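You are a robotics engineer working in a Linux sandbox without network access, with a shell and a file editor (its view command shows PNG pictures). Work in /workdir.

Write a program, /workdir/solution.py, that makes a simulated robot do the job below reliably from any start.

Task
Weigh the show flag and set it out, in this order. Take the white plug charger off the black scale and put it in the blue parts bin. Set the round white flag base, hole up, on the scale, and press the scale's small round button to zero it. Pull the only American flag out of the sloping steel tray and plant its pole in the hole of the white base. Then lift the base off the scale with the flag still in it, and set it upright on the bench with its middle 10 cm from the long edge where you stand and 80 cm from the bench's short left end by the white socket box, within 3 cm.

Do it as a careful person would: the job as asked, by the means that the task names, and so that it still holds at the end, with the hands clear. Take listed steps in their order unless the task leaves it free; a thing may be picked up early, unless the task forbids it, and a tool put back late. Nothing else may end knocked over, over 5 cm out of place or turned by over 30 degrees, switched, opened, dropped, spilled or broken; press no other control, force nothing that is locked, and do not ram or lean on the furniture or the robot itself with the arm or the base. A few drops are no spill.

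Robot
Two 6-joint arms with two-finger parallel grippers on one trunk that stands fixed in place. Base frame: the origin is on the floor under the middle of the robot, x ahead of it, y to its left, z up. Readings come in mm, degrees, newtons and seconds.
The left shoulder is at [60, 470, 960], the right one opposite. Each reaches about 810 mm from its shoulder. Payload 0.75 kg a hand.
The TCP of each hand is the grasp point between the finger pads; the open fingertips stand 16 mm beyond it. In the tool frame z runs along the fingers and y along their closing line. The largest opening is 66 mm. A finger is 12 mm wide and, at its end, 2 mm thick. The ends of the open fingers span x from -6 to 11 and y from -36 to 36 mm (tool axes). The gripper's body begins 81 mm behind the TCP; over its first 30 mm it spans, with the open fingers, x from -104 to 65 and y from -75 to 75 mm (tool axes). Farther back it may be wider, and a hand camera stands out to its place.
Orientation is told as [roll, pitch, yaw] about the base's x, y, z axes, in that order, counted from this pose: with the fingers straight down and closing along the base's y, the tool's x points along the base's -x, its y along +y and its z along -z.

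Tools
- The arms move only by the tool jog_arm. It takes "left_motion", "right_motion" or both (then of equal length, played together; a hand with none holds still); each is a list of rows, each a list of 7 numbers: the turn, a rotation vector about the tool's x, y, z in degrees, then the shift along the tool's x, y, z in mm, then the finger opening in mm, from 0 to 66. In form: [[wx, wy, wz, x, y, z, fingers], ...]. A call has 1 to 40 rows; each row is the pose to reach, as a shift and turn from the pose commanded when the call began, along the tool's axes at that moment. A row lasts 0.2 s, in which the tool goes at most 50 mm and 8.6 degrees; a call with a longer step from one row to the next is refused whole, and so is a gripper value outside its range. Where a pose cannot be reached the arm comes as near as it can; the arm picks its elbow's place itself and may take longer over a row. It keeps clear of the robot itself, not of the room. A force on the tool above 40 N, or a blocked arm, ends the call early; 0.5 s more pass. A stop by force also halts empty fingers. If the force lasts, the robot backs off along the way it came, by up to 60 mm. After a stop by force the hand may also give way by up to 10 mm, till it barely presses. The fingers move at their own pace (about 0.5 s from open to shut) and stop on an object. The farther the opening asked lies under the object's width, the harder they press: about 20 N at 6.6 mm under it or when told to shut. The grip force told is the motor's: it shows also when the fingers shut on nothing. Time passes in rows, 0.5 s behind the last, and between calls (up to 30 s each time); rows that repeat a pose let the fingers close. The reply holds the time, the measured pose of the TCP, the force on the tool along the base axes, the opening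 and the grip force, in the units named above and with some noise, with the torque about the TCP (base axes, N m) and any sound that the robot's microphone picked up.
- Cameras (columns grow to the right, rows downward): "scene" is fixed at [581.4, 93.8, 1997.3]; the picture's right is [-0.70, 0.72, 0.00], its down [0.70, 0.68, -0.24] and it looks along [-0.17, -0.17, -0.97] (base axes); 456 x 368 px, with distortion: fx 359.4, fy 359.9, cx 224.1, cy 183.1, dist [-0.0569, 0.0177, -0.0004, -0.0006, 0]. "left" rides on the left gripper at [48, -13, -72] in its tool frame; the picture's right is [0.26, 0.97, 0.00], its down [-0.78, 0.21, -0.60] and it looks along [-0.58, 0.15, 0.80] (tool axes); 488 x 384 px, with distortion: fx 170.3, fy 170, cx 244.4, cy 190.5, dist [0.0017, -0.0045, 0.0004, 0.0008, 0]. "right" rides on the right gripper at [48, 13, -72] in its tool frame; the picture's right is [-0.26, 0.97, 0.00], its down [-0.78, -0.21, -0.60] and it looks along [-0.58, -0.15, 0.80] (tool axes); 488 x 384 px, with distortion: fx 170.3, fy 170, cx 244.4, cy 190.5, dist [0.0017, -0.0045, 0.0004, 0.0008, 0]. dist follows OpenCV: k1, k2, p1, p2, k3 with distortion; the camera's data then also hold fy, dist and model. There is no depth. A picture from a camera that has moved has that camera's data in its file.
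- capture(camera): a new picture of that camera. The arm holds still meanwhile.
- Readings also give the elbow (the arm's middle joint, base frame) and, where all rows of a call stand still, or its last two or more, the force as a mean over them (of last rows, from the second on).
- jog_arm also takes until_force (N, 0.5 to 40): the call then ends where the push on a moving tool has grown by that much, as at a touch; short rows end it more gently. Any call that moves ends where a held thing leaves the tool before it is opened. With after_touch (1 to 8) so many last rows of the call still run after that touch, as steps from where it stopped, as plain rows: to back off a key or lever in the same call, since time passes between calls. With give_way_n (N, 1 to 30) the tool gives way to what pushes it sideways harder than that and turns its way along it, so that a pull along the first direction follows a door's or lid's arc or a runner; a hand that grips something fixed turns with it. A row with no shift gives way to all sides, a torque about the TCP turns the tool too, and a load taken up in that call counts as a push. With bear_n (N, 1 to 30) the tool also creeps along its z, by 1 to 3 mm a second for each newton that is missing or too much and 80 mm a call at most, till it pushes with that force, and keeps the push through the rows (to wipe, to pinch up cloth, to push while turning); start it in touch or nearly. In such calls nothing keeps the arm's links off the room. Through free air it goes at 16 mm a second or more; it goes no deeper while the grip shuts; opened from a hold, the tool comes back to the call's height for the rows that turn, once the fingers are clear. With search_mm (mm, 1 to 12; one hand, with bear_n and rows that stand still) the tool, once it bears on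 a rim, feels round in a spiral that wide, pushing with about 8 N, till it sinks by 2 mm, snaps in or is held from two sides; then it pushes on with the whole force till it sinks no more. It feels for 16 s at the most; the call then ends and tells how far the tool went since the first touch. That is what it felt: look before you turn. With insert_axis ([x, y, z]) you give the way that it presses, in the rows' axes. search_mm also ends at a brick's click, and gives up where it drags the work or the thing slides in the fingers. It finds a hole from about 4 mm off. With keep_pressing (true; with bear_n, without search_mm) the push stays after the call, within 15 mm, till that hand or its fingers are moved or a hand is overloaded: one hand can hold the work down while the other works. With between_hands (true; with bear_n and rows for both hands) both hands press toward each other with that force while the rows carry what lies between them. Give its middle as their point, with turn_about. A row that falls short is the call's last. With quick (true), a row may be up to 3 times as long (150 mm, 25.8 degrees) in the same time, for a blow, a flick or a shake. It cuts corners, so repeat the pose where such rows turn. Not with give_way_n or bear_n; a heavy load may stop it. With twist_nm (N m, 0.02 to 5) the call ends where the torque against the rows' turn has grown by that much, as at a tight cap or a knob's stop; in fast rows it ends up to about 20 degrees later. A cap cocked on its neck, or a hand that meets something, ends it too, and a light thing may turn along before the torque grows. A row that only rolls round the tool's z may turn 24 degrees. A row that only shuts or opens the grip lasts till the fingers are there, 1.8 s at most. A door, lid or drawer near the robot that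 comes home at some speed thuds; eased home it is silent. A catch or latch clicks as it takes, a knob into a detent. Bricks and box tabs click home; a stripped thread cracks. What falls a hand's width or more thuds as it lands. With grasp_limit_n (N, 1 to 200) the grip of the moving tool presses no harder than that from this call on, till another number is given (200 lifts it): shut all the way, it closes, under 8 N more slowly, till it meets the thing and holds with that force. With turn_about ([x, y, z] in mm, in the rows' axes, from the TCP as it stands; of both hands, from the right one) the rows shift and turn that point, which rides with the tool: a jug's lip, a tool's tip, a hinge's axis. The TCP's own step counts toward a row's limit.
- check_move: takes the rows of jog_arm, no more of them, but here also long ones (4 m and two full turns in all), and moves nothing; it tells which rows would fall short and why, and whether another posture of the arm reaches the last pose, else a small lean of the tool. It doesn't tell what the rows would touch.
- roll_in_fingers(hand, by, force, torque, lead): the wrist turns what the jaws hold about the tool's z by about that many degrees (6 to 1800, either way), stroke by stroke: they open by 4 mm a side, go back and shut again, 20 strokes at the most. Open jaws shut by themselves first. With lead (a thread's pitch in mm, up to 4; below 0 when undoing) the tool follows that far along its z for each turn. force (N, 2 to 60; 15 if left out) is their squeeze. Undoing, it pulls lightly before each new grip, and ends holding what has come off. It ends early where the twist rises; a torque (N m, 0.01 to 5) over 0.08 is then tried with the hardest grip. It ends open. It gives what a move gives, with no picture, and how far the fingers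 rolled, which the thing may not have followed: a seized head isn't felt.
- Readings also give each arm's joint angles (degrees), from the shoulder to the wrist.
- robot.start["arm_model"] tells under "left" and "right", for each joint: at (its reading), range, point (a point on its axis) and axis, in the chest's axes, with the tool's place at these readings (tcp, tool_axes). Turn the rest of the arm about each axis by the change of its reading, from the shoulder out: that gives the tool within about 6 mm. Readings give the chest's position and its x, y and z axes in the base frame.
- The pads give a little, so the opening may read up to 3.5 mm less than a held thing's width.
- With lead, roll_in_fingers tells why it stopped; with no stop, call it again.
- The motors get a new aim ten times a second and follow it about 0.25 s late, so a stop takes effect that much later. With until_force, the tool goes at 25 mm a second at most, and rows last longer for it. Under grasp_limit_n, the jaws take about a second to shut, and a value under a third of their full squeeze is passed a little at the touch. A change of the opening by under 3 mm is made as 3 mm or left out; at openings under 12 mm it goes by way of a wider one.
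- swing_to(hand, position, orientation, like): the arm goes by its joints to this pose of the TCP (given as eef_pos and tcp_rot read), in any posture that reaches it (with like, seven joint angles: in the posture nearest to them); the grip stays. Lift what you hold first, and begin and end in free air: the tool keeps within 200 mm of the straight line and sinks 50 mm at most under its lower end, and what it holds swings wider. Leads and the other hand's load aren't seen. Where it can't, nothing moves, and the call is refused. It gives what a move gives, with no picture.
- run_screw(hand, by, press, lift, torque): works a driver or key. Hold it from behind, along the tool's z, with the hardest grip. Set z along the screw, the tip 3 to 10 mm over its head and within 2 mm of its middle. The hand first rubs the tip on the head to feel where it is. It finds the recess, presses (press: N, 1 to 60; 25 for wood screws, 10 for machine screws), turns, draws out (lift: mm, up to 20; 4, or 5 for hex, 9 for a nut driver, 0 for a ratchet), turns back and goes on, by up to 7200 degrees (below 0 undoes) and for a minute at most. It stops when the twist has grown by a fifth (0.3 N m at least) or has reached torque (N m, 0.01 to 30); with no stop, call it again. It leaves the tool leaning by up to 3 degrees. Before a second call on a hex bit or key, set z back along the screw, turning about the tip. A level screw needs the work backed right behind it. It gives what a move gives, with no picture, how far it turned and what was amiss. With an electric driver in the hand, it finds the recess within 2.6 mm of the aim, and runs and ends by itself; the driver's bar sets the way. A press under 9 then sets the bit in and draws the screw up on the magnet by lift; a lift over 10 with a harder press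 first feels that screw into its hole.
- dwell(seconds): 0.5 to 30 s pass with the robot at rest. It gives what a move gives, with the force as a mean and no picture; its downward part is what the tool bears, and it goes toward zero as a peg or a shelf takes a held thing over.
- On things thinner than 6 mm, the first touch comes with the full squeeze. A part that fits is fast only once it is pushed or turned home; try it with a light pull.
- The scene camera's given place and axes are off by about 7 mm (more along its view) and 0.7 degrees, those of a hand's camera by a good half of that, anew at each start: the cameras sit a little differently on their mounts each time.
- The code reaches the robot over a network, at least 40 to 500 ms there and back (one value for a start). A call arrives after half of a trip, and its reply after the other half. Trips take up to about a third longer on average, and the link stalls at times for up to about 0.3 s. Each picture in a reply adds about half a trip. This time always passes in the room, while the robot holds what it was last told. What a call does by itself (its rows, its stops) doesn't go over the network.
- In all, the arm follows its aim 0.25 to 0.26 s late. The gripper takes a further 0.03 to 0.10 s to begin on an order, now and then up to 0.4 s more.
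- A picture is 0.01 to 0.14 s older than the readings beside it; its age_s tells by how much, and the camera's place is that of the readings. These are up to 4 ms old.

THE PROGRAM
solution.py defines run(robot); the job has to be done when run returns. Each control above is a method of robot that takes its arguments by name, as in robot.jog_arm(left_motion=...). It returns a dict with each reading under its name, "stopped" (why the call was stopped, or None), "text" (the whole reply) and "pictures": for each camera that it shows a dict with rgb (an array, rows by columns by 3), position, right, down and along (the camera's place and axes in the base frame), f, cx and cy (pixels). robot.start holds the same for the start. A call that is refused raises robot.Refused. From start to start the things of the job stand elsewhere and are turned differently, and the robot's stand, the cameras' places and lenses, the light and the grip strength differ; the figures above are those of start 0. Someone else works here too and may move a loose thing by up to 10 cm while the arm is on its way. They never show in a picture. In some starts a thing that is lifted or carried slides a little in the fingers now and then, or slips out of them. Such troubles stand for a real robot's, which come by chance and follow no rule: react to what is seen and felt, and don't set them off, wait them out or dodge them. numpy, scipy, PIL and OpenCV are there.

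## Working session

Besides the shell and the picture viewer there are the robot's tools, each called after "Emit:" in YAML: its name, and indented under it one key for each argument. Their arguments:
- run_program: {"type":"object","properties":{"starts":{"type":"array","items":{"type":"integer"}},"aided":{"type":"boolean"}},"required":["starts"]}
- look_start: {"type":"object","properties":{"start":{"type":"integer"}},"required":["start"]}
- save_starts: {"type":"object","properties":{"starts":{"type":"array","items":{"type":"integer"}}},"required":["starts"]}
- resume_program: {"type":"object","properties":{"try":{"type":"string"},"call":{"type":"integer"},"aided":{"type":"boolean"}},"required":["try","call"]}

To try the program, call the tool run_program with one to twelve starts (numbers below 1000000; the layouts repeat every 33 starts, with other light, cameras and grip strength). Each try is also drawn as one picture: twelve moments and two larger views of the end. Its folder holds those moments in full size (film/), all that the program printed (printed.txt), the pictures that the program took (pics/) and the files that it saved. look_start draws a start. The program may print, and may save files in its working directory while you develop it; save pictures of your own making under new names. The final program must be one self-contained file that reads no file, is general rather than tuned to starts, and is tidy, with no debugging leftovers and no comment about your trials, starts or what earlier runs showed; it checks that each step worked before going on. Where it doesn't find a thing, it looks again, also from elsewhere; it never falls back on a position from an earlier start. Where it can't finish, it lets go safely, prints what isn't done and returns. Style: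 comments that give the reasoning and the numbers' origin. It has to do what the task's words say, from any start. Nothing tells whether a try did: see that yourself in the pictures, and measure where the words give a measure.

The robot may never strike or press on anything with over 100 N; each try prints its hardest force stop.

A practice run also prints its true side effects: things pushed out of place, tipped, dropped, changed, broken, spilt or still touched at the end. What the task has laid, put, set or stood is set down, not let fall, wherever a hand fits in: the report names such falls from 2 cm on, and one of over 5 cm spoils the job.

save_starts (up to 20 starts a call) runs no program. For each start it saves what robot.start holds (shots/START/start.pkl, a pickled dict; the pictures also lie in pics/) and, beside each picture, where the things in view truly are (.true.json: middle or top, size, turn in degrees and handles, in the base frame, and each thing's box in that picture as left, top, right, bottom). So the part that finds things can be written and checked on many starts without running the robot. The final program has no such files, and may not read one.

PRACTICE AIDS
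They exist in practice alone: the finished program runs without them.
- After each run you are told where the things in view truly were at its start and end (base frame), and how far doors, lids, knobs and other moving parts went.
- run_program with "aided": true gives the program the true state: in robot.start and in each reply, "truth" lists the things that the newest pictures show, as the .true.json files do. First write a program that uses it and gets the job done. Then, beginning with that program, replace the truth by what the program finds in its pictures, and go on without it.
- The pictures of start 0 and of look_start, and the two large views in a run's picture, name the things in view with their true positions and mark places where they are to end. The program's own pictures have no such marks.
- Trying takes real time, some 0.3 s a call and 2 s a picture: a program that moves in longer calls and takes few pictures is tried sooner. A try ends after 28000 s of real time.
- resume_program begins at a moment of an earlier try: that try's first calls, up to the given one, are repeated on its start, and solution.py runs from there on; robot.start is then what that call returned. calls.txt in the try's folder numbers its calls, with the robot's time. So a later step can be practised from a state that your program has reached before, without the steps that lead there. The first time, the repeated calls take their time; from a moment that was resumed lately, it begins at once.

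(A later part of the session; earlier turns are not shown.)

View /workdir/runs/024_start3/film.png

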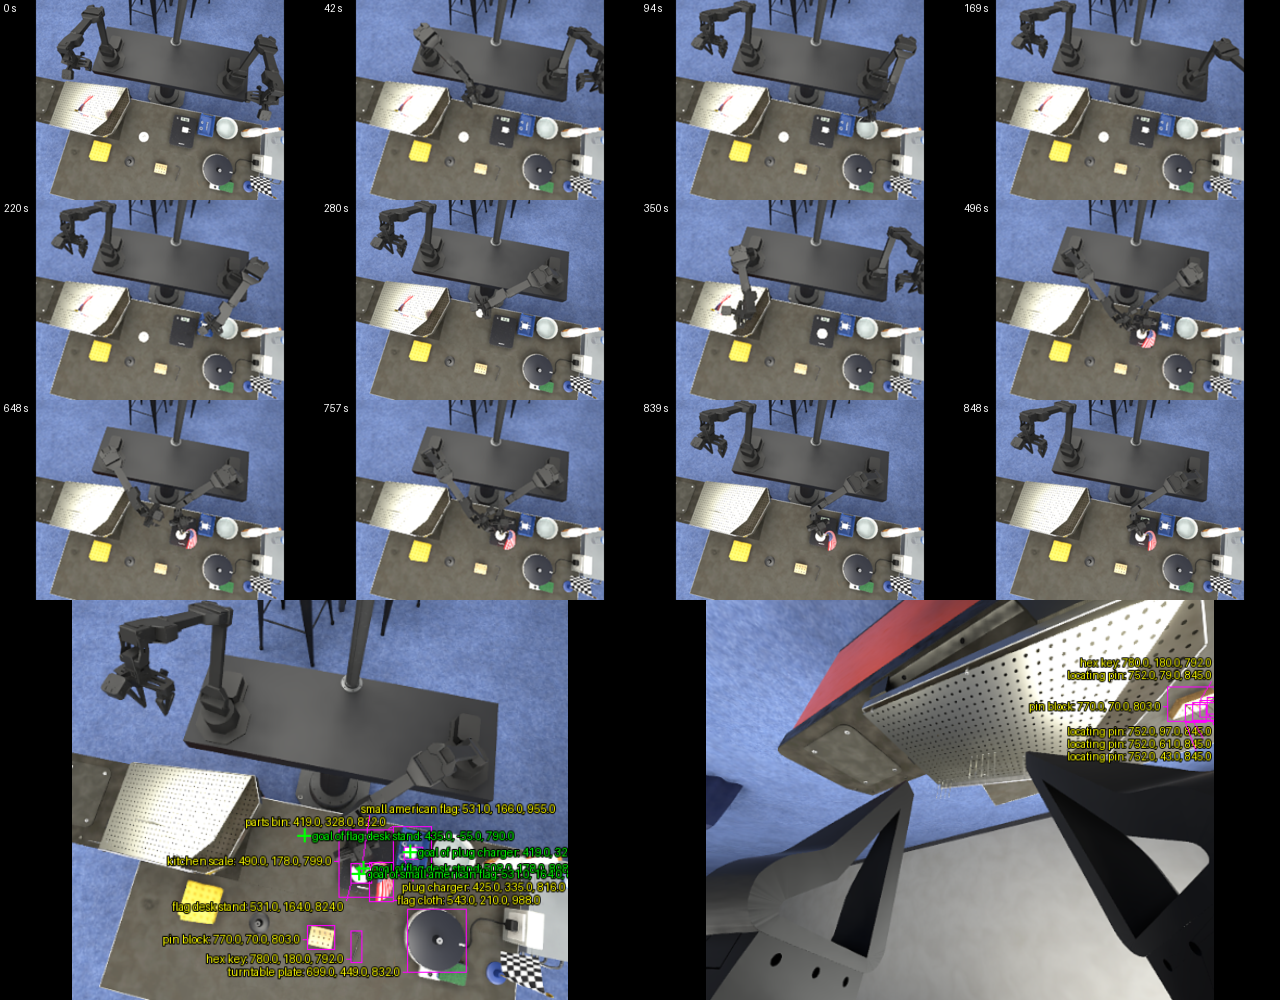

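```bash
cd /workdir && wc -l src/*.py dev/*.py && cat src/85_flag.py
```

```text
   152 src/10_kin.py
   261 src/20_world.py
   152 src/30_view.py
   302 src/35_find.py
   155 src/40_calib.py
   184 src/50_arm.py
   249 src/70_cell.py
   173 src/80_move.py
   250 src/85_flag.py
   171 src/90_job.py
    20 dev/e1.py
    25 dev/e2.py
    37 dev/e3.py
    21 dev/e4.py
    67 dev/lib0.py
    27 dev/log.py
    15 dev/state.py
    22 dev/t1.py
    21 dev/t2.py
    24 dev/t3.py
     4 dev/t4.py
     4 dev/t5.py
    14 dev/t6.py
    19 dev/t7.py
    14 dev/t8.py
  2383 total
# ---------------------------------------------------------------------------------------------
# Handling the flag
# ---------------------------------------------------------------------------------------------

FLAG = ("pole", "cloth")
POLE_OPENING = 30.0
# Grips are measured from the pole's foot. The low one just clears the tray. Two hands need 38 mm
# between them, and the lower one 42 for the hub.
LOW_GRIP, HIGH_GRIP, GRIP_SPACING = 55.0, 80.0, 38.0
POISE = 13.0        # with the foot this high over the hub, the holder's camera has both in its picture


def pole_grips(height):
    """Tool poses all round a pole. At this lean the hand clears the pole above, and its camera sees the foot."""
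    return HEADINGS @ backed(raised(aim(0, 55), height), 5)


class FlagBearer(Mover):
    """Takes the flag by its bare pole, passes it from hand to hand and puts it into the base."""

    def __init__(self, robot):
        super().__init__(robot)
        self.socket = None      # the flag's pose in the tray, until it has been drawn out

    @property
    def flag(self):
        side = self.holder("pole")
        return self.arms[side].pose @ self.held[side]["pole"] if side else self.things["pole"]

    def note_flag(self, flag, side=None):
        """Notes the flag's pose: in that hand, or else standing free."""
        self.held = {hand: {} if "pole" in held else held for hand, held in self.held.items()}
        self.things = {name: pose for name, pose in self.things.items() if name not in FLAG}
        self.things.update(dict.fromkeys(FLAG, flag))
        if side:
            self.attach(side, FLAG)

    def grip_height(self, side):
        return pos(inverse(self.held[side]["pole"]))[2] - 5 * np.cos(np.radians(55))

    def planting_strain(self, side, tools):
        """The strain of planting and drawing back, for tool poses with the pole's foot at the base's underside."""
        space = self.space(side, ("base", *FLAG), POLE_OPENING, True)
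        tools = raised(tools, HUB_HEIGHT - HOLE_DEPTH)
        return np.maximum(space.line_strain(tools, 60 * UP), space.approach_strain(tools, HOVER))

    def grip_pole(self, side, tool, sideways, span, search):
        """Closes a hand on the pole, aiming by its own view and by one from the side."""
        arm, grip = self.arms[side], inverse(self.flag) @ tool
        arm.fingers(POLE_OPENING)
        self.travel(side, backed(tool, HOVER))
        flag, count = fit_pole([sideways, self.view(side)], self.flag, span, search, 2)
        if count < 2 or self.socket is not None and np.linalg.norm(turn_of(inverse(self.flag) @ flag)) > 3.5:
            raise Setback("the flag's pole is not to be seen")
        arm.settle(backed(flag @ grip, 25), 1.5)
        arm.settle(flag @ grip, 1.5)
        arm.fingers(0)
        if not EMPTY < arm.width < 2 * POLE_WIDTH:
            raise Setback(f"the fingers shut to {arm.width:.0f} mm, not on the pole")
        return flag

    def grip_in_socket(self):
        """Only the right hand reaches the tray. It grips high if it will have to pass the flag on."""
        self.note_flag(self.socket)
        direct = np.isfinite(self.planting_strain("right", self.things["base"] @ pole_grips(LOW_GRIP))).any()
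        tools = self.flag @ pole_grips(LOW_GRIP if direct else HIGH_GRIP)
        costs = self.space("right", ("pole",), POLE_OPENING, True).approach_strain(tools, HOVER)
        tool, span = tools[np.argmin(self.varied(costs))], (SOCKET_DEPTH + 6, CLOTH_START - 25)
        self.park("left")
        eyes = [pos(backed(tool, 99))] * 2
        for _ in range(3):
            sideways = self.look_at(["right"], pos(self.flag @ shift(70 * UP)), 70, (52, 64, 76), 20, eyes)
            if sight_pole(sideways, self.flag, span, 12):
                break
            eyes.append(sideways.eye)
        self.note_flag(self.grip_pole("right", tool, sideways, span, 12), "right")
        self.socket = self.flag

    def draw_out(self):
        """Pulls the pole from its socket in short steps, and sways a little where it sticks.

        It sits loosely but jams under a side load; a long pull would then strip the fingers up the pole.
        """
        arm, axis = self.arms["right"], self.socket[:3, 2]
        start = self.socket @ inverse(self.held["right"]["pole"])
        arm.rest()
        stalls = 0
        while (risen := (pos(arm.pose) - pos(start)) @ axis) < SOCKET_DEPTH + 3:
            if stalls > 5:
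                arm.glide(start)
                self.detach("right")
                raise Setback("the flag sticks in its socket")
            sway = 1.5 * (-1) ** stalls * (stalls > 0)
            arm.glide(shift((risen + 8 + 3 * stalls) * axis) @ start @ shift([0, sway, 0]))
            stalls = stalls + 1 if (pos(arm.pose) - pos(start)) @ axis < risen + 3 else 0
            print('   pull', round(risen, 1), stalls)
        for height in (30, 45):
            arm.glide(shift((SOCKET_DEPTH + height) * axis) @ start)
            if self.sight_foot("right"):
                self.socket = None
                return
        arm.glide(start)
        self.detach("right")
        raise Setback("the flag has not come out of its socket")

    def sight_foot(self, side):
        """Tells whether a hand's camera shows the foot of the pole it holds, and notes any slip."""
        view = self.view(side)
        flag, count = fit_pole([view], self.flag, (15, CLOTH_START - 15), 4, 2)
        height = foot_height(view, flag)
        print('   foot', count, height)
        if not (count and height > -22):
            return False
        self.note_flag(flag @ shift(height * UP), side)
        return True

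    def hand_over(self, giver):
        """Passes the flag to the other hand, upright above the middle of the bench."""
        taker, height = OTHER[giver], self.grip_height(giver)
        grips = pole_grips(height - GRIP_SPACING if height > HIGH_GRIP - 8 else height + GRIP_SPACING)
        x, y = combos([420, 480, 540], [-100, 0, 100])
        flags = (shift(np.c_[x, y, 0 * x + BENCH_TOP + 100])[:, None] @ HEADINGS[::3]).reshape(-1, 4, 4)
        holds = flags @ inverse(self.held[giver]["pole"])
        giving = self.space(giver, (), POLE_OPENING, True).approach_strain(holds, HOVER)
        space, options = self.space(taker, (), POLE_OPENING, True), []
        for k in np.flatnonzero(giving < 1):
            space.balls = arm_balls(giver, joints_for(giver, holds[k]), POLE_WIDTH, self.load(giver, ("cloth",)))
            options.append((giving[k] + space.approach_strain(flags[k] @ grips[::2], HOVER).min(), k))
        cost, best = min(options, default=(np.inf, 0))
        if not np.isfinite(cost):
            raise Setback("the hands find no place to meet")
        self.park(taker)
        self.carry(giver, holds[best])
        tools = self.flag @ grips
        tool = tools[np.argmin(self.space(taker, gap=POLE_OPENING).approach_strain(tools, HOVER))]
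        self.arms[giver].rest()
        self.note_flag(self.grip_pole(taker, tool, self.view(giver), (4, height - 15), 8), taker)
        self.arms[giver].fingers(POLE_OPENING)
        self.arms[giver].glide(backed(self.arms[giver].pose, HOVER))
        self.park(giver)

    def foot_at(self, side, height):
        """The tool pose that holds the pole upright with its foot at a height above the hole's mouth."""
        upright = swivel(np.degrees(np.cross(self.flag[:3, 2], UP)))
        return (shift(pos(self.things["base"]) + (HUB_HEIGHT + height) * UP) @ upright
                @ shift(-pos(self.flag)) @ self.arms[side].pose)

    def foot_offset(self):
        """How far the pole passes beside the middle of the hole's mouth, and how far its foot is above that."""
        mouth = apply(inverse(self.flag), [pos(self.things["base"]) + HUB_HEIGHT * UP])[0]
        foot = pos(self.flag) - pos(self.things["base"])
        return np.linalg.norm(foot[:2] if mouth[2] < 0 else mouth[:2]), foot[2] - HUB_HEIGHT

    def sight_in(self, side):
        """Refits the hub and the pole in the same two views, so that the cameras' errors cancel."""
        views, base = [self.view(side), self.view(OTHER[side])], self.things["base"]
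        for _ in range(2):
            rays = [sight_hub(view, base) for view in views]
            if any(ray is None for ray in rays):
                return False
            # Each view tells only where the hub lies across its line of sight.
            across = np.cross(UP, rays)
            base = shift(np.linalg.solve([*across, UP], [*(across * [v.eye for v in views]).sum(1), base[2, 3]]))
        depth = max(-self.foot_offset()[1], 0)
        flag, count = fit_pole(views, self.flag, (depth + 5, CLOTH_START - 15), 8, 3)
        if count < 2:
            return False
        # The holder's view is the nearer one. It shows the foot as much too high as it shows the hub.
        too_high = views[0].eye[2] + rays[0][2] - base[2, 3] - HUB_HEIGHT
        rise = 0 if depth else np.nan_to_num(foot_height(views[0], flag) - too_high)
        print('\n   sight base', (pos(base) - pos(self.things["base"]))[:2], 'foot', (pos(flag) - pos(self.flag))[:2], 'rise %.1f hi %.1f' % (rise, too_high), 'lean', flag[:2, 2] * 57.3, 'dist %.0f' % np.linalg.norm(rays[1]), 'cross %.0f' % wrap(bearing(rays[0]) - bearing(rays[1])))
        self.things["base"] = base
        self.note_flag(flag @ shift(rise * UP), side)
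        return True

    def lower_foot(self, side, depth, step):
        """Lowers the foot in steps, aiming anew at each; tells whether it got that deep into the hole.

        With short steps the soft arm bears so lightly on the rim that nothing is shifted.
        """
        heights = [self.foot_offset()[1]]
        while heights[-1] > -depth:
            if len(heights) > 2 and heights[-3] - heights[-1] < 1.5:
                return False
            self.arms[side].glide(self.foot_at(side, heights[-1] - step))
            heights.append(self.foot_offset()[1])
            print('  %.1f/%.1f' % self.foot_offset(), end='')
        return True

    def push_home(self, side):
        """Lowers the pole to the hole's bottom, and sees that it is in the hole and has not given way beside it."""
        for step in (5, 8, 12):
            home = self.lower_foot(side, HOLE_DEPTH - 3, step)
            self.arms[side].rest()
            if home:
                break
        return self.sight_in(side) and self.foot_offset()[0] < 2 and self.foot_offset()[1] < -HOLE_DEPTH / 2

    def poise_pole(self, side):
        """Holds the foot over the hole, from a side that leaves the other hand a look across the holder's."""
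        arm, base = self.arms[side], self.things["base"]
        tools = base @ HEADINGS @ inverse(self.held[side]["pole"])
        alike = unit(tools[:, :2, 2]) @ unit((pos(base) - SHOULDER[OTHER[side]])[:2])
        costs = (self.planting_strain(side, tools) + alike ** 2
                 + np.linalg.norm(turn_of(inverse(arm.pose) @ tools), axis=1) / 300)
        self.park(OTHER[side])
        self.carry(side, raised(tools[np.argmin(self.varied(costs))], HUB_HEIGHT + 40))
        self.sight_foot(side)
        arm.settle(self.foot_at(side, POISE), 2)
        arm.rest()

    def insert_pole(self, side):
        """Plants the held flag while the other hand watches from the side.

        The hole leaves about 1 mm of play and each move scatters by as much, so it takes a few tries.
        """
        arm = self.arms[side]
        self.poise_pole(side)
        eyes = [self.eye(side)] * 3
        for _ in range(3):
            self.go_look([OTHER[side]], pos(self.things["base"]) + 45 * UP, 70, (52, 64, 76), 20, eyes)
            self.arms[OTHER[side]].rest()
            for _ in range(6):
                if not self.sight_in(side):
                    break
                if self.lower_foot(side, 5, 3.5) and self.push_home(side):
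                    return
                arm.glide(self.foot_at(side, POISE))
                arm.rest()
            eyes.append(self.eye(OTHER[side]))
            self.look_for("base")
            if self.foot_offset()[0] > 10:
                raise Setback("the base has been moved")
        raise Setback("the pole does not go into the hole")

    def confirm_flag(self, side):
        """Makes sure that the flag stands in the base, with more looks if the hand's own does not show it."""
        views = [self.view(side)]
        while True:
            if not self.refit("base", views):
                self.look_for("base")
            self.note_flag(raised(shift(pos(self.things["base"])), HUB_HEIGHT - HOLE_DEPTH)
                           @ turn("z", bearing(self.flag[:3, 0])))
            if sight_pole(views[-1], self.flag, (HOLE_DEPTH + 4, 90), 7):
                return
            if len(views) == 4:
                raise Setback("the flag does not stand in the base")
            views.append(self.look_at(SIDES, pos(self.flag) + 45 * UP, 110, (45, 60), 40, [v.eye for v in views]))
```

```bash
cd /workdir && cat src/90_job.py && cat build.py && cat dev/t4.py dev/state.py dev/log.py
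```

```text
# ---------------------------------------------------------------------------------------------
# The job
# ---------------------------------------------------------------------------------------------

class Job(FlagBearer):
    """The steps of the task. Each can be begun again after a setback, and ends with a check."""

    def __init__(self, robot):
        super().__init__(robot)
        self.views = []

    def survey(self):
        """Finds the bench and the things on it, and calibrates the arms on the way."""
        if self.bench is None:
            self.bench = find_bench([self.view("scene")], 25)
        if self.bench is None:
            self.bench = find_bench([self.view(camera) for camera in ("scene", *SIDES)], 40)
        if self.bench is None:
            raise Setback("the bench is not to be seen")
        self.things = {}
        for side in ("right", "left"):
            self.park(OTHER[side])
            for pose in self.survey_poses(side, 10):
                self.travel(side, pose, 50)
                self.views.append(self.view(side))
        # The goal is measured from the bench's left end, which shows well only from high above.
        corner = [self.look_at(["left"], pos(self.bench @ shift([x, 0, 0])), 330, (0, 10, 20, 30), 400) for x in (60, 330)]
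        self.park("left")
        self.views.append(self.view("scene"))
        if self.link.calibration.solve(self.views, self.bench) > 1.5:
            raise Setback("the pictures do not agree with each other")
        self.link.calibration.place(corner)
        bench = trim_bench(self.views + corner, self.bench)
        if bench is None:
            raise Setback("the bench's edges are not to be seen")
        self.bench = bench
        middle = pos(self.bench @ shift([220, -640, 0]))
        for name in APPEARANCES:
            if not self.search(name, self.views[-21:], middle, [220, 360]):
                self.things = {}
                raise Setback(f"the {name} is not to be seen")
        self.socket = self.bench @ TRAY @ shift(-SOCKET_DEPTH * UP) @ turn("z", -151)
        self.note_flag(self.socket)

    def bin_places(self):
        x, yaw, tip = combos([-22, -10, 0, 10, 22], np.arange(0, 360, 15), [-20, 0, 20])
        poses = self.things["bin"] @ shift(np.c_[x, 0 * x, 20 + 0.4 * abs(tip)]) @ turn("z", yaw) @ turn("y", tip)
        return Destination(poses, abs(tip) / 20, 65)

    def charger_in_bin(self):
        place = self.things["bin"]
        view = self.look_at(SIDES, pos(place), 130, (0, 15))
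        self.refit("bin", [view])
        area = white_area(view, apply(place, level_grid((-62, 62), (-42, 42), 25, 1)))
        print('white', area)
        return area > 700       # its narrow side is 42 x 24 mm

    def charger_to_bin(self):
        self.bring(charger_handling(), self.bin_places(), "bin")
        if not self.charger_in_bin():
            self.lost.add("charger")
            raise Setback("the charger is not in the bin")
        del self.things["charger"]

    def pan_places(self):
        x, y = combos([-22, 0], [-22, 0, 22])
        spots = self.things["scale"] @ shift(PAN + np.c_[x, y, 0 * x])
        planting = [self.planting_strain(side, spots[:, None] @ pole_grips(LOW_GRIP)).min(1) + extra
                    for side, extra in (("right", 0), ("left", 4))]     # the left hand needs a handover
        costs = np.minimum(np.min(planting, 0), 20) + np.hypot(x, y) / 60
        return Destination((spots[:, None] @ HEADINGS).reshape(-1, 4, 4), np.repeat(costs, len(HEADINGS)), 30)

    def base_to_scale(self):
        side = self.bring(base_handling(False), self.pan_places(), "scale")
        if not self.refit("base", [self.view(side)]):
            self.look_for("base")
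        if np.abs(apply(inverse(self.things["scale"]), [pos(self.things["base"])])[0] - PAN).max() > 45:
            raise Setback("the base does not stand on the scale's pan")

    def shows_zero(self, side):
        """Whether the scale's display reads zero; glare may hide it, so it looks from several directions."""
        views = [self.view(side)]
        while True:
            self.refit("scale", views[-1:])
            print('zero', zero_likeness(views[-1], self.things["scale"]))
            if zero_likeness(views[-1], self.things["scale"]) > 0.7:        # other numbers score under 0.5
                return True
            if len(views) == 4:
                return False
            views.append(self.look_at([side], pos(self.things["scale"] @ shift(DISPLAY)), 80, size=30,
                                      unlike=[view.eye for view in views[1:]]))

    def zero_scale(self):
        """Presses the button with shut fingers, as upright as the reach allows, and harder till it works."""
        azimuth, tilt, roll = combos(np.arange(0, 360, 15), [0, 15, 30, 45], [0, 90, 180, 270])
        tips = np.c_[1.5 + 5 * np.cos(np.radians(roll)) * (tilt > 0), 0 * tilt, 16 + 0 * tilt]      # the lowest corner
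        tools = self.things["scale"] @ shift(BUTTON + 4 * UP) @ aim(azimuth, tilt, roll) @ shift(-tips)
        costs = np.array([self.space(side, gap=0, planning=True).line_strain(tools, 45 * UP) + tilt / 15 for side in SIDES])
        if not np.isfinite(costs).any():
            raise Setback("no hand can reach the scale's button")
        side, best = cheapest(self.varied(costs))
        side, tool = SIDES[side], tools[best]
        arm = self.arms[side]
        self.park(OTHER[side])
        clicks = self.link.clicks
        for force in (8, 16, 28):
            arm.fingers(0)
            self.travel(side, raised(tool, 45))
            tool = self.make_sure(side, "scale") @ tool
            arm.settle(tool, 1.5)
            arm.press(force, 60)
            arm.fingers(WIDE)
            self.link.call("dwell", seconds=2)      # the display is slow
            if self.shows_zero(side):
                return
        if self.link.clicks == clicks:
            raise Setback("the scale does not go to zero")
        print("The scale's button clicked, but its display could not be read.")

    def plant_flag(self):
        if self.socket is not None:
            if not self.holder("pole"):
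                self.grip_in_socket()
            self.draw_out()
        side = self.holder("pole")
        if side:
            tools = self.things["base"] @ HEADINGS @ inverse(self.held[side]["pole"])
            if not np.isfinite(self.planting_strain(side, tools)).any():
                self.hand_over(side)
                side = OTHER[side]
            self.insert_pole(side)
            arm = self.arms[side]
            arm.fingers(POLE_OPENING)
            self.detach(side)
            arm.glide(backed(arm.pose, HOVER))
        self.link.call("dwell", seconds=4)      # the scale weighs the flag with no hand on it
        self.confirm_flag(OTHER[side or "left"])

    def goal_places(self):
        """The goal and spots round it, for when something is in the way; with any heading that leaves the cloth free."""
        x, y = combos([-12, 0, 12], [-12, 0, 12])
        poses = (self.bench @ shift(GOAL + np.c_[x, y, 0 * x]))[:, None] @ HEADINGS
        balls = moved_balls(poses, np.vstack([THING_BALLS["base"] + [0, 0, 30, 0], THING_BALLS["cloth"]]))
        room = self.space("left", ("base", *FLAG), planning=True).gaps(balls.reshape(-1, 4))[1:].min(0)
        costs = 3 * np.exp(-room.reshape(balls.shape[:-1]).min(-1) / 20) + np.hypot(x, y)[:, None] / 6
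        return Destination(poses.reshape(-1, 4, 4), costs.ravel(), 30)

    def set_out(self):
        goal = pos(self.bench @ shift(GOAL))
        if self.holder("base") or np.linalg.norm(pos(self.things["base"]) - goal) > 20:
            self.confirm_flag(self.bring(base_handling(True), self.goal_places()))
        print('goal miss', pos(self.things["base"]) - goal)
        if np.linalg.norm(pos(self.things["base"]) - goal) > 20:     # the task allows 30; the rest is for errors
            raise Setback("the base does not stand at its goal")
        for side in SIDES:
            self.park(side)


def persist(job, step, tries=6):
    """Does a step, beginning it again after each setback."""
    for job.setbacks in range(tries):
        try:
            if job.setbacks:
                job.recover()
            if job.things:
                job.watch()
            return step()
        except Setback as setback:
            if job.setbacks == tries - 1:
                raise
            print(f"Trying again: {setback}.")
import glob, sys
src=''.join(open(f).read() for f in sorted(glob.glob('/workdir/src/[0-9]*.py')))
for extra in sys.argv[1:]:
    src+='\n\n'+open(f'/workdir/dev/{extra}.py').read()
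open('/workdir/solution.py','w').write(src.rstrip()+'\n')
def run(robot):
    job = Job(robot)
    for step in (job.survey, job.charger_to_bin, job.base_to_scale, job.zero_scale, job.plant_flag, job.set_out):
        persist(job, step); _mark(job, step.__name__)
def _state(job):
    return dict(err=job.link.calibration.errors.copy(), bench=job.bench, things=dict(job.things), held={s: dict(h) for s, h in job.held.items()},
                arms={s: (a.gap, a.command, a.command_known, a.lag_trim.copy()) for s, a in job.arms.items()},
                extra={k: (set(v) if isinstance(v, set) else v) for k, v in vars(job).items() if isinstance(v, (int, float, bool, str, set, tuple, np.ndarray, type(None)))})
def _restore(job, run, key):
    import pickle
    st = pickle.load(open(f'/workdir/runs/{run}/states.pkl', 'rb'))[key]
    job.link.calibration.errors = st['err']; job.bench = st['bench']; job.things = st['things']; job.held = st['held']; vars(job).update(st['extra'])
    for s, a in job.arms.items(): a.gap, a.command, a.command_known, a.lag_trim = st['arms'][s]
_STATES = {}
def _mark(job, name):
    import pickle
    n = len(job.link.robot.log) - 1
    _STATES[name] = _STATES[n] = _state(job)
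    print('== [%d] %s' % (n, name))
import pickle as _pk, traceback as _tb, time as _tm
class _Logger:
    def __init__(s, robot):
        s._r = robot; s.start = robot.start; s.Refused = robot.Refused; s.log = [('start', None, robot.start)]; s.marks=[]
    def __getattr__(s, name):
        def f(**k):
            if _JOBS: _STATES[len(s.log)-1] = _state(_JOBS[0])
            r = getattr(s._r, name)(**k); s.log.append((name, k, r))
            if r.get('stopped'): print('   [%d] STOP' % (len(s.log)-1), r['stopped'][:110])
            for line in r.get('text', '').split('\n'):
                if line.split(':')[0].replace('left', '').replace('right', '') not in ('t', '_eef_pos', '_tcp_rot', '_ft_force', '_wrist_torque', '_finger_gap', '_gripper_force', '_joint angles', '_elbow', 'chest position', 'chest axes', " joints allow a turn about the tool's z of", '') and name != 'capture':
                    if not (line.startswith(('stops so far', 'stopped in')) or 'mean' in line[:30]): print('   [%d] %s' % (len(s.log)-1, line[:200]))
            return r
        return f
_run = run
_JOBS = []
_init = Job.__init__
def _init2(self, robot): _init(self, robot); _JOBS.append(self)
Job.__init__ = _init2
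def run(robot):
    np.set_printoptions(precision=2, suppress=True, linewidth=200)
    p = _Logger(robot); t0=_tm.process_time()
    try: _run(p)
    except Exception: print(_tb.format_exc()[-700:])
    finally:
        print('calls', len(p.log)-1, 'pics', sum(n=='capture' for n,_,_ in p.log), 'cpu %.0f' % (_tm.process_time()-t0))
        _pk.dump(p.log, open('log.pkl', 'wb')); _pk.dump(_STATES, open('states.pkl', 'wb'))
```

```bash
cd /workdir && cat src/70_cell.py src/80_move.py
```

```text
# ---------------------------------------------------------------------------------------------
# The robot in its room: safe moves and looks
# ---------------------------------------------------------------------------------------------

# The share of an outline that lies on edges is 0.6 to 0.9 for the thing itself, and for chance
# clutter mostly under 0.3.
GOOD_FIT, POOR_FIT = 0.5, 0.3


def combos(*axes):
    """All combinations of the values on these axes, as one flat array per axis."""
    return [values.ravel() for values in np.meshgrid(*axes, indexing="ij")]


def cheapest(costs):
    """The index of the least cost in an array of any shape."""
    return np.unravel_index(np.argmin(costs), np.shape(costs))


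def pointing(target, azimuth, tilt, distance, roll=0.0):
    """Tool poses that point at a target, which the hand's camera then sees just clear of the fingers."""
    distance = np.asarray(distance, float)
    return shift(target) @ aim(azimuth, tilt, roll) @ shift(np.stack([0 * distance - 8, 0 * distance, -distance], -1))


class Cell:
    """Both arms, and what is known of the things around them."""

    def __init__(self, robot):
        self.link = Link(robot)
        self.arms = {side: Arm(side, self.link) for side in SIDES}
        self.bench = None
        self.things = {}                                # name: pose, of what stands free
        self.held = {side: {} for side in SIDES}        # name: pose in the tool's axes
        self.lost = set()                               # things whose noted pose is only a guess
        self.setbacks = 0                               # in the present step
        self.rng = np.random.default_rng(0)

    def varied(self, costs):
        """After a setback chance has a say in each choice, so that a plan that failed is not just repeated."""
        return costs + self.rng.uniform(0, 0.5 * self.setbacks, np.shape(costs))

    def space(self, side, without=(), gap=None, planning=False):
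        """The obstacles for an arm; when planning ahead, without its load and the other arm."""
        boxes = furniture_boxes(self.bench)
        for name, pose in self.things.items():
            if name not in without:
                boxes += thing_boxes(name, pose)
        if "scale" not in self.things:
            # Until the things are found, the tray's place is rough too, and the flag stands in it.
            boxes += [box(self.bench, (-40, 400), (-1000, -150), (0, 70)),
                      box(self.bench @ TRAY, (-125, 25), (-110, 25), (0, 260))]
        gap = self.arms[side].width if gap is None else gap
        if planning:
            return Space(side, gap, boxes)
        other = self.arms[OTHER[side]]
        return Space(side, gap, boxes, arm_balls(other.side, other.joints, other.width, self.load(other.side)),
                     self.load(side))

    def load(self, side, names=THING_BALLS):
        return np.vstack([NO_BALLS] + [moved_balls(pose, THING_BALLS[name])
                                       for name, pose in self.held[side].items() if name in names])

    def holder(self, name):
        return next((side for side in SIDES if name in self.held[side]), None)

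    def attach(self, side, names):
        for name in names:
            self.held[side][name] = inverse(self.arms[side].pose) @ self.things.pop(name)

    def detach(self, side):
        for name, pose in self.held[side].items():
            self.things[name] = self.arms[side].pose @ pose
        self.held[side] = {}

    # Moves

    def travel(self, side, pose, margin=22.0, speed=FAST):
        """Takes a hand to a pose by any free way."""
        arm = self.arms[side]
        start, goal = np.clip(arm.joints, JOINT_LOW, JOINT_HIGH), joints_for(side, pose)
        for room in (margin, 0.7 * margin, 0.4 * margin):
            legs = joint_path(self.space(side), start, goal, room)
            if legs:
                for leg in legs:
                    arm.follow(leg, speed if room == margin else GENTLE)
                return
        raise Setback(f"the {side} arm finds no free way to {pos(pose).round()}")

    def carry(self, side, pose):
        """The same with what it holds kept upright, and as low as the things in the way allow."""
        arm = self.arms[side]
        lean = np.degrees(np.cross(arm.pose[:3, :3] @ pose[2, :3], UP))
        if np.linalg.norm(lean) > 3:
            arm.glide(shift(pos(arm.pose)) @ swivel(lean) @ shift(-pos(arm.pose)) @ arm.pose)
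        start = tool_at(side, np.clip(arm.joints, JOINT_LOW + 0.3, JOINT_HIGH - 0.3))
        for headroom, margin in ((10, 14), (70, 14), (70, 7), (200, 7)):
            legs = upright_path(self.space(side), start, pose, margin, max(start[2, 3], pose[2, 3]) + headroom)
            if legs:
                for leg in legs:
                    arm.follow(leg, GENTLE)
                return
        raise Setback(f"the {side} arm finds no way to carry its load to {pos(pose).round()}")

    def park(self, side):
        """Folds an arm up above its shoulder, turned a little outward, away from the other's work."""
        joints = np.array([10 if side == "left" else -10, -38, 95, 0, 100, 0])
        if np.abs(self.arms[side].joints - joints).max() > 6:
            self.travel(side, tool_at(side, joints), margin=35)

    # Looks

    def view(self, camera):
        view = self.link.view(camera)
        for side in SIDES:
            view.hide_balls(moved_balls(self.arms[side].pose, self.load(side, ("charger", "base"))), 3)
        if camera == "scene" and "cloth" in self.things:
            view.hide_balls(moved_balls(self.things["cloth"], THING_BALLS["cloth"]))
        return view

    def eye(self, side):
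        return apply(self.arms[side].pose, [CAMERA_BALL[side][:3]])[0]

    def viewpoints(self, side, target, distance, tilts, size, unlike=()):
        """Poses with a free sight of a place, the best first, and their costs.

        They lie at about that distance and, if there is room, in other directions than the eyes given.
        """
        azimuth, tilt, far, roll = combos(np.arange(-180, 180, 15), tilts, distance * np.array([1, 1.3, 1.7, 2.2, 3]),
                                          [0, -60, 60, 180])
        poses = pointing(target, azimuth, tilt, far, roll)
        eyes = apply(poses, [CAMERA_BALL[side][:3]])[:, 0]
        space = self.space(side)
        cost = self.varied(space.strain(poses, 25) + 2 * np.log(far / distance) + np.abs(roll) / 300)
        for eye in unlike:
            cost += 6 * (unit((eyes - target)[:, :2]) @ unit((eye - target)[:2])) ** 2
        return ((poses[k], cost[k]) for k in np.argsort(cost)[:np.isfinite(cost).sum()]
                if space.in_sight(eyes[k], target, size))

    def go_look(self, sides, target, distance=110.0, tilts=(0, 15, 30, 45), size=60.0, unlike=()):
        """Points whichever of these hands gets the best view at a place, and tells which."""
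        best = [(*first, side) for side in sides
                if (first := next(self.viewpoints(side, target, distance, tilts, size, unlike), None))]
        if not best:
            raise Setback(f"no hand can get a look at {np.round(target)}")
        pose, _, side = min(best, key=lambda option: option[1])
        self.travel(side, pose, 25)
        return side

    def look_at(self, *arguments, **options):
        return self.view(self.go_look(*arguments, **options))

    def survey_poses(self, side, count):
        """Poses that look at the bench's front strip, with the wrist bent in many different ways."""
        tries, rng = 4000, self.rng
        spots = apply(self.bench, rng.uniform([60, -860, 0], [380, -400, 0], (tries, 3)))
        distance = rng.uniform(130, 380, tries)
        poses = pointing(spots, bearing(spots - SHOULDER[side]) + rng.uniform(-70, 70, tries),
                         rng.uniform(-15, 50, tries), distance, rng.uniform(-150, 150, tries))
        joints = joints_for(side, poses)
        free = self.space(side, planning=True).clearance(joints) > 55
        free &= ((joints > [-80, -35, 48, -110, 25, -150]) & (joints < [80, 70, 145, 110, 115, 150])).all(1)
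        if free.sum() < count:
            raise Setback(f"the {side} hand has too few places to look from")
        poses, joints, worth = poses[free], joints[free], distance[free] ** -0.7
        spread = joints / [25, 30, 50, 45, 30, 70]
        chosen = [int(np.argmax(worth))]
        while len(chosen) < count:
            chosen.append(int(np.argmax(cdist(spread, spread[chosen]).min(1) * worth)))
        tour, here = [], self.arms[side].joints
        while chosen:
            chosen.sort(key=lambda k: -np.linalg.norm((joints[k] - here) * JOINT_LEVER))
            tour.append(chosen.pop())
            here = joints[tour[-1]]
        return poses[tour]

    # Keeping track of the things

    def on_scale(self, point):
        return "scale" in self.things and (np.abs(apply(inverse(self.things["scale"]), [point])[0, :2]) < [108, 84]).all()

    def relocate(self, name, pose):
        """Notes a thing's new pose; what stands on the scale or in the base has gone with it."""
        old = self.things.get(name, pose)
        if name == "base":
            pose = shift(pos(pose) - pos(old)) @ old        # it is round: pictures don't tell its heading
        riders = [rider for rider, place in self.things.items() if rider in THING_BALLS and (
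            name == "scale" and self.on_scale(pos(place)) or name == "base" and np.linalg.norm(pos(place) - pos(old)) < 15)]
        self.things.update({rider: pose @ inverse(old) @ self.things[rider] for rider in riders})
        self.things[name] = pose
        self.lost.discard(name)

    def search(self, name, views, middle, reach):
        """Looks for a thing near a place, on the bench or on the scale; tells whether it was found."""
        look, area = APPEARANCES[name], middle[:2, None] + np.outer(np.broadcast_to(reach, 2), [-1, 1])
        floors = (0.0, SCALE_HEIGHT) if name in THING_BALLS else (0.0,)
        fits = [fit_outline(look, views, pose) for floor in floors
                for pose in likely_poses(look, views, area, BENCH_TOP + floor)
                if len(floors) == 1 or self.on_scale(pos(pose)) == (floor > 0)]
        fits = [(pose, share) for pose, share in fits if share >= GOOD_FIT]
        if fits:
            self.relocate(name, max(fits, key=lambda fit: fit[1])[0])
        return bool(fits)

    def refit(self, name, views):
        """Tells whether the views show a thing where it was last known, and if so refines its pose."""
        pose, share = fit_outline(APPEARANCES[name], views, self.things[name])
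        if share >= GOOD_FIT:
            self.relocate(name, pose)
        return share >= GOOD_FIT

    def is_missing(self, name, view):
        return fit_outline(APPEARANCES[name], [view], self.things[name])[1] < POOR_FIT

    def watch(self):
        """Someone may move things at any time: looks for those that the scene camera misses at their place."""
        scene = self.view("scene")
        for name in APPEARANCES:
            if name in self.things and (name in self.lost or self.is_missing(name, scene)):
                self.look_for(name)

    def look_for(self, name):
        """Finds a thing within 130 mm of where it was last known, with new looks from changing directions."""
        sides = [side for side in SIDES if not self.held[side]]
        self.lost.add(name)
        print('   look_for', name)
        views = []
        for distance in (110, 110, 200, 300):
            views.append(self.look_at(sides, pos(self.things[name]), distance, size=90, unlike=[v.eye for v in views]))
            if self.refit(name, views[-1:]) or len(views) > 1 and self.search(name, views, pos(self.things[name]), 130):
                return
        raise Setback(f"the {name} is not to be seen")

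    def make_sure(self, side, name):
        """With a hand poised at a thing, tells the small move that its pose needs; a setback if it is a large one."""
        arm, planned = self.arms[side], self.things[name]
        poised, own, scene = arm.pose, self.view(side), self.view("scene")
        if self.is_missing(name, scene) or not (self.refit(name, [own]) or self.refit(name, [scene])):
            self.look_for(name)         # glare or the hand itself may only have hidden it
        change = inverse(planned) @ self.things[name]
        if np.linalg.norm(pos(change)) > 10 or np.linalg.norm(turn_of(change)) > 10:
            raise Setback(f"the {name} has been moved")
        if not self.held[OTHER[side]]:
            self.park(OTHER[side])
        if np.linalg.norm(pos(arm.pose) - pos(poised)) > 5:
            self.travel(side, poised)
        return self.things[name] @ inverse(planned)


# ---------------------------------------------------------------------------------------------
# Picking things up and setting them down
# ---------------------------------------------------------------------------------------------

HOVER = 55.0                # how far before a grip the hand stops for a last look
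EMPTY = 0.7                 # shut fingers read 0 on nothing, and 1.5 mm or more on the flag's pole
HEADINGS = turn("z", np.arange(0, 360, 5))


@dataclass
class Handling:
    """The ways to pick a thing up."""

    names: tuple            # the thing, and what comes along with it
    grips: np.ndarray       # tool poses in its own axes
    guises: np.ndarray      # poses, in its own axes, that the fingers may take it to have
    penalties: np.ndarray   # what each guise costs
    width: float            # between the fingers
    release: float          # the opening that lets it go
    round: bool             # whether any heading is as good as another


def charger_handling():
    """Across its body, from either end; if need be a little off its middle or askew."""
    azimuth, tilt, roll = combos([0, 180], [0, 12, 24, 35, 45, 55], [0, 180])
    askew, along = combos([0, -10, 10, -20, 20], [0, -6, 6])
    return Handling(("charger",), backed(raised(aim(azimuth, tilt, roll), 14), 4),
                    shift(np.outer(along, [1, 0, 0])) @ turn("z", askew), (askew / 10) ** 2 + abs(along) / 30,
                    CHARGER_WIDTH, 46, False)


def base_handling(with_flag):
    """By its hub, as the disc is wider than the hand opens. Past a flag the hand has to lean far."""
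    tilts = np.array([58, 63] if with_flag else [15, 30, 42, 52, 60])
    return Handling(("base", "pole", "cloth") if with_flag else ("base",), backed(raised(aim(0 * tilts, tilts), 24), 8),
                    HEADINGS, np.zeros(len(HEADINGS)), 22, 56, True)


@dataclass
class Destination:
    """Where a thing may be set down."""

    poses: np.ndarray
    costs: np.ndarray
    lift: float             # from how high it is lowered
    final: bool = True


class Mover(Cell):
    """Plans and carries out transfers, by way of a free spot on the bench where no one arm can do it."""

    def site_strain(self, side, way, poses, lift, taking):
        """The strain, for each pose of a thing and each grip, of taking it up or setting it down."""
        space = self.space(side, way.names[:2] if taking else way.names, WIDE if taking else way.release, True)
        tools = poses[..., None, :, :] @ way.grips
        strain = space.line_strain(tools, lift * UP)
        if taking or way.round:
            free = np.isfinite(strain)
            strain[free] = np.maximum(strain[free], space.approach_strain(tools[free], HOVER))
        return strain

    def setting_costs(self, side, way, destination):
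        return self.site_strain(side, way, destination.poses, destination.lift, False) + destination.costs[:, None]

    def stopovers(self, way, destination):
        """Free spots on the bench, each at the cost of going on from there with the better arm."""
        x, y = combos(np.arange(55, 340, 35), np.arange(-930, -350, 35))
        spots = apply(self.bench, np.c_[x, y, 0 * x])
        room = self.space("left", way.names, planning=True).gaps(np.c_[spots + 30 * UP, 0 * x])[1:].min(0)
        spots = spots[room > 55]
        spots = spots[np.argsort(np.linalg.norm(spots[:, :2] - [450, 0], axis=1))[:24]]     # both arms reach there
        poses = shift(spots)[:, None] @ HEADINGS[::1 if way.round else 3]
        onward = np.min([(self.site_strain(side, way, poses, 30, True)
                          + self.setting_costs(side, way, destination).min(0)).min(-1) for side in SIDES], 0)
        if way.round:
            onward[:] = onward.min(1, keepdims=True, initial=np.inf)
        useful = np.isfinite(onward)
        return Destination(poses[useful], onward[useful] + 1, 30, final=False)

    def plan_transfer(self, way, destination):
        """The arm, the grip (as a handling with only that one) and the destination for a thing's next move."""
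        guises = self.things[way.names[0]] @ way.guises
        taking = np.array([(self.site_strain(side, way, guises, 30, True) + way.penalties[:, None]).min(0)
                           for side in SIDES])
        best = (np.inf,)
        for direct in (True, False):
            place = destination if direct else self.stopovers(way, destination)
            costs = self.varied(taking + [self.setting_costs(side, way, place).min(0, initial=np.inf) for side in SIDES])
            if costs.min() < best[0]:
                side, grip = cheapest(costs)
                best = costs.min(), SIDES[side], replace(way, grips=way.grips[[grip]]), place
            if best[0] < 6:     # no way with a stopover costs less
                break
        if len(best) == 1:
            raise Setback(f"no arm can move the {way.names[0]} from where it is")
        return best[1:]

    def take(self, side, way):
        """Grips a thing, in the one way given, and lifts it a little."""
        arm, name = self.arms[side], way.names[0]
        self.park(OTHER[side])
        arm.fingers(WIDE)
        guises = self.things[name] @ way.guises
        costs = self.site_strain(side, way, guises, 30, True)[:, 0] + way.penalties
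        tool = guises[np.argmin(self.varied(costs))] @ way.grips[0]
        self.travel(side, backed(tool, HOVER))
        tool = self.make_sure(side, name) @ tool
        arm.settle(backed(tool, 25), 2)
        arm.settle(tool, 2)
        arm.fingers(0)
        if not -6 < arm.width - way.width < 8:
            raise Setback(f"the fingers shut to {arm.width:.0f} mm, not on the {name}")
        self.attach(side, way.names)
        arm.glide(raised(arm.pose, 30))

    def set_down(self, side, way, destination, support=None):
        """Carries what a hand holds to the best place of a destination, lowers it and lets go."""
        arm, name = self.arms[side], way.names[0]
        way = replace(way, grips=inverse(self.held[side][name])[None])
        costs = self.setting_costs(side, way, destination)[:, 0]
        if not np.isfinite(costs).any():
            raise Setback(f"the {side} arm cannot set the {name} down there")
        tools = destination.poses @ way.grips[0]
        costs += np.linalg.norm(turn_of(inverse(arm.pose) @ tools), axis=1) / 200
        tool = tools[np.argmin(self.varied(costs))]
        (self.carry if way.round else self.travel)(side, raised(tool, destination.lift))
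        if support:
            tool = self.make_sure(side, support) @ tool
        arm.settle(raised(tool, 12), 2)
        if abs(arm.width - way.width) > 8:
            raise Setback(f"the {name} is no longer between the fingers")
        arm.glide(raised(tool, -1.5))       # the soft arm then rests it with a newton or two
        arm.fingers(way.release)
        self.detach(side)
        arm.glide(backed(tool, HOVER) if way.round else raised(tool, destination.lift))

    def bring(self, way, destination, support=None):
        """Moves a thing to a destination, from where it stands or from the hand that holds it."""
        name = way.names[0]
        while True:
            side, place = self.holder(name), destination
            if side is None:
                side, chosen, place = self.plan_transfer(way, destination)
                self.take(side, chosen)
            else:
                chosen = replace(way, grips=inverse(self.held[side][name])[None])
                if not np.isfinite(self.setting_costs(side, chosen, place)).any():
                    place = self.stopovers(way, destination)
            self.set_down(side, way, place, support if place.final else None)
            if place.final:
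                return side
            self.park(side)

    def recover(self):
        """After a setback: notes what has left the fingers, and draws empty hands clear."""
        for side, arm in self.arms.items():
            held = self.held[side]
            if held and arm.width < (EMPTY if len(held) == 2 else 9):
                self.detach(side)
                self.lost.update(held)
                for name in held:
                    place = pos(self.things[name])
                    floor = BENCH_TOP + SCALE_HEIGHT * self.on_scale(place)
                    self.things[name] = shift([*place[:2], floor]) @ turn("z", bearing(self.things[name][:3, 0]))
            if not self.held[side] and self.bench is not None:
                arm.fingers(max(arm.gap, min(arm.width + 20, WIDE)))
                ways = [backed(arm.pose, HOVER), raised(arm.pose, HOVER), raised(backed(arm.pose, 35), 35)]
                room = [self.space(side).clearance(joints_for(side, blend(arm.pose, way, [0, .3, .6, 1]))) for way in ways]
                best = int(np.argmax([along[1:].sum() for along in room]))
                if room[best][0] < min(15, room[best][-1]):
                    arm.glide(ways[best])
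```

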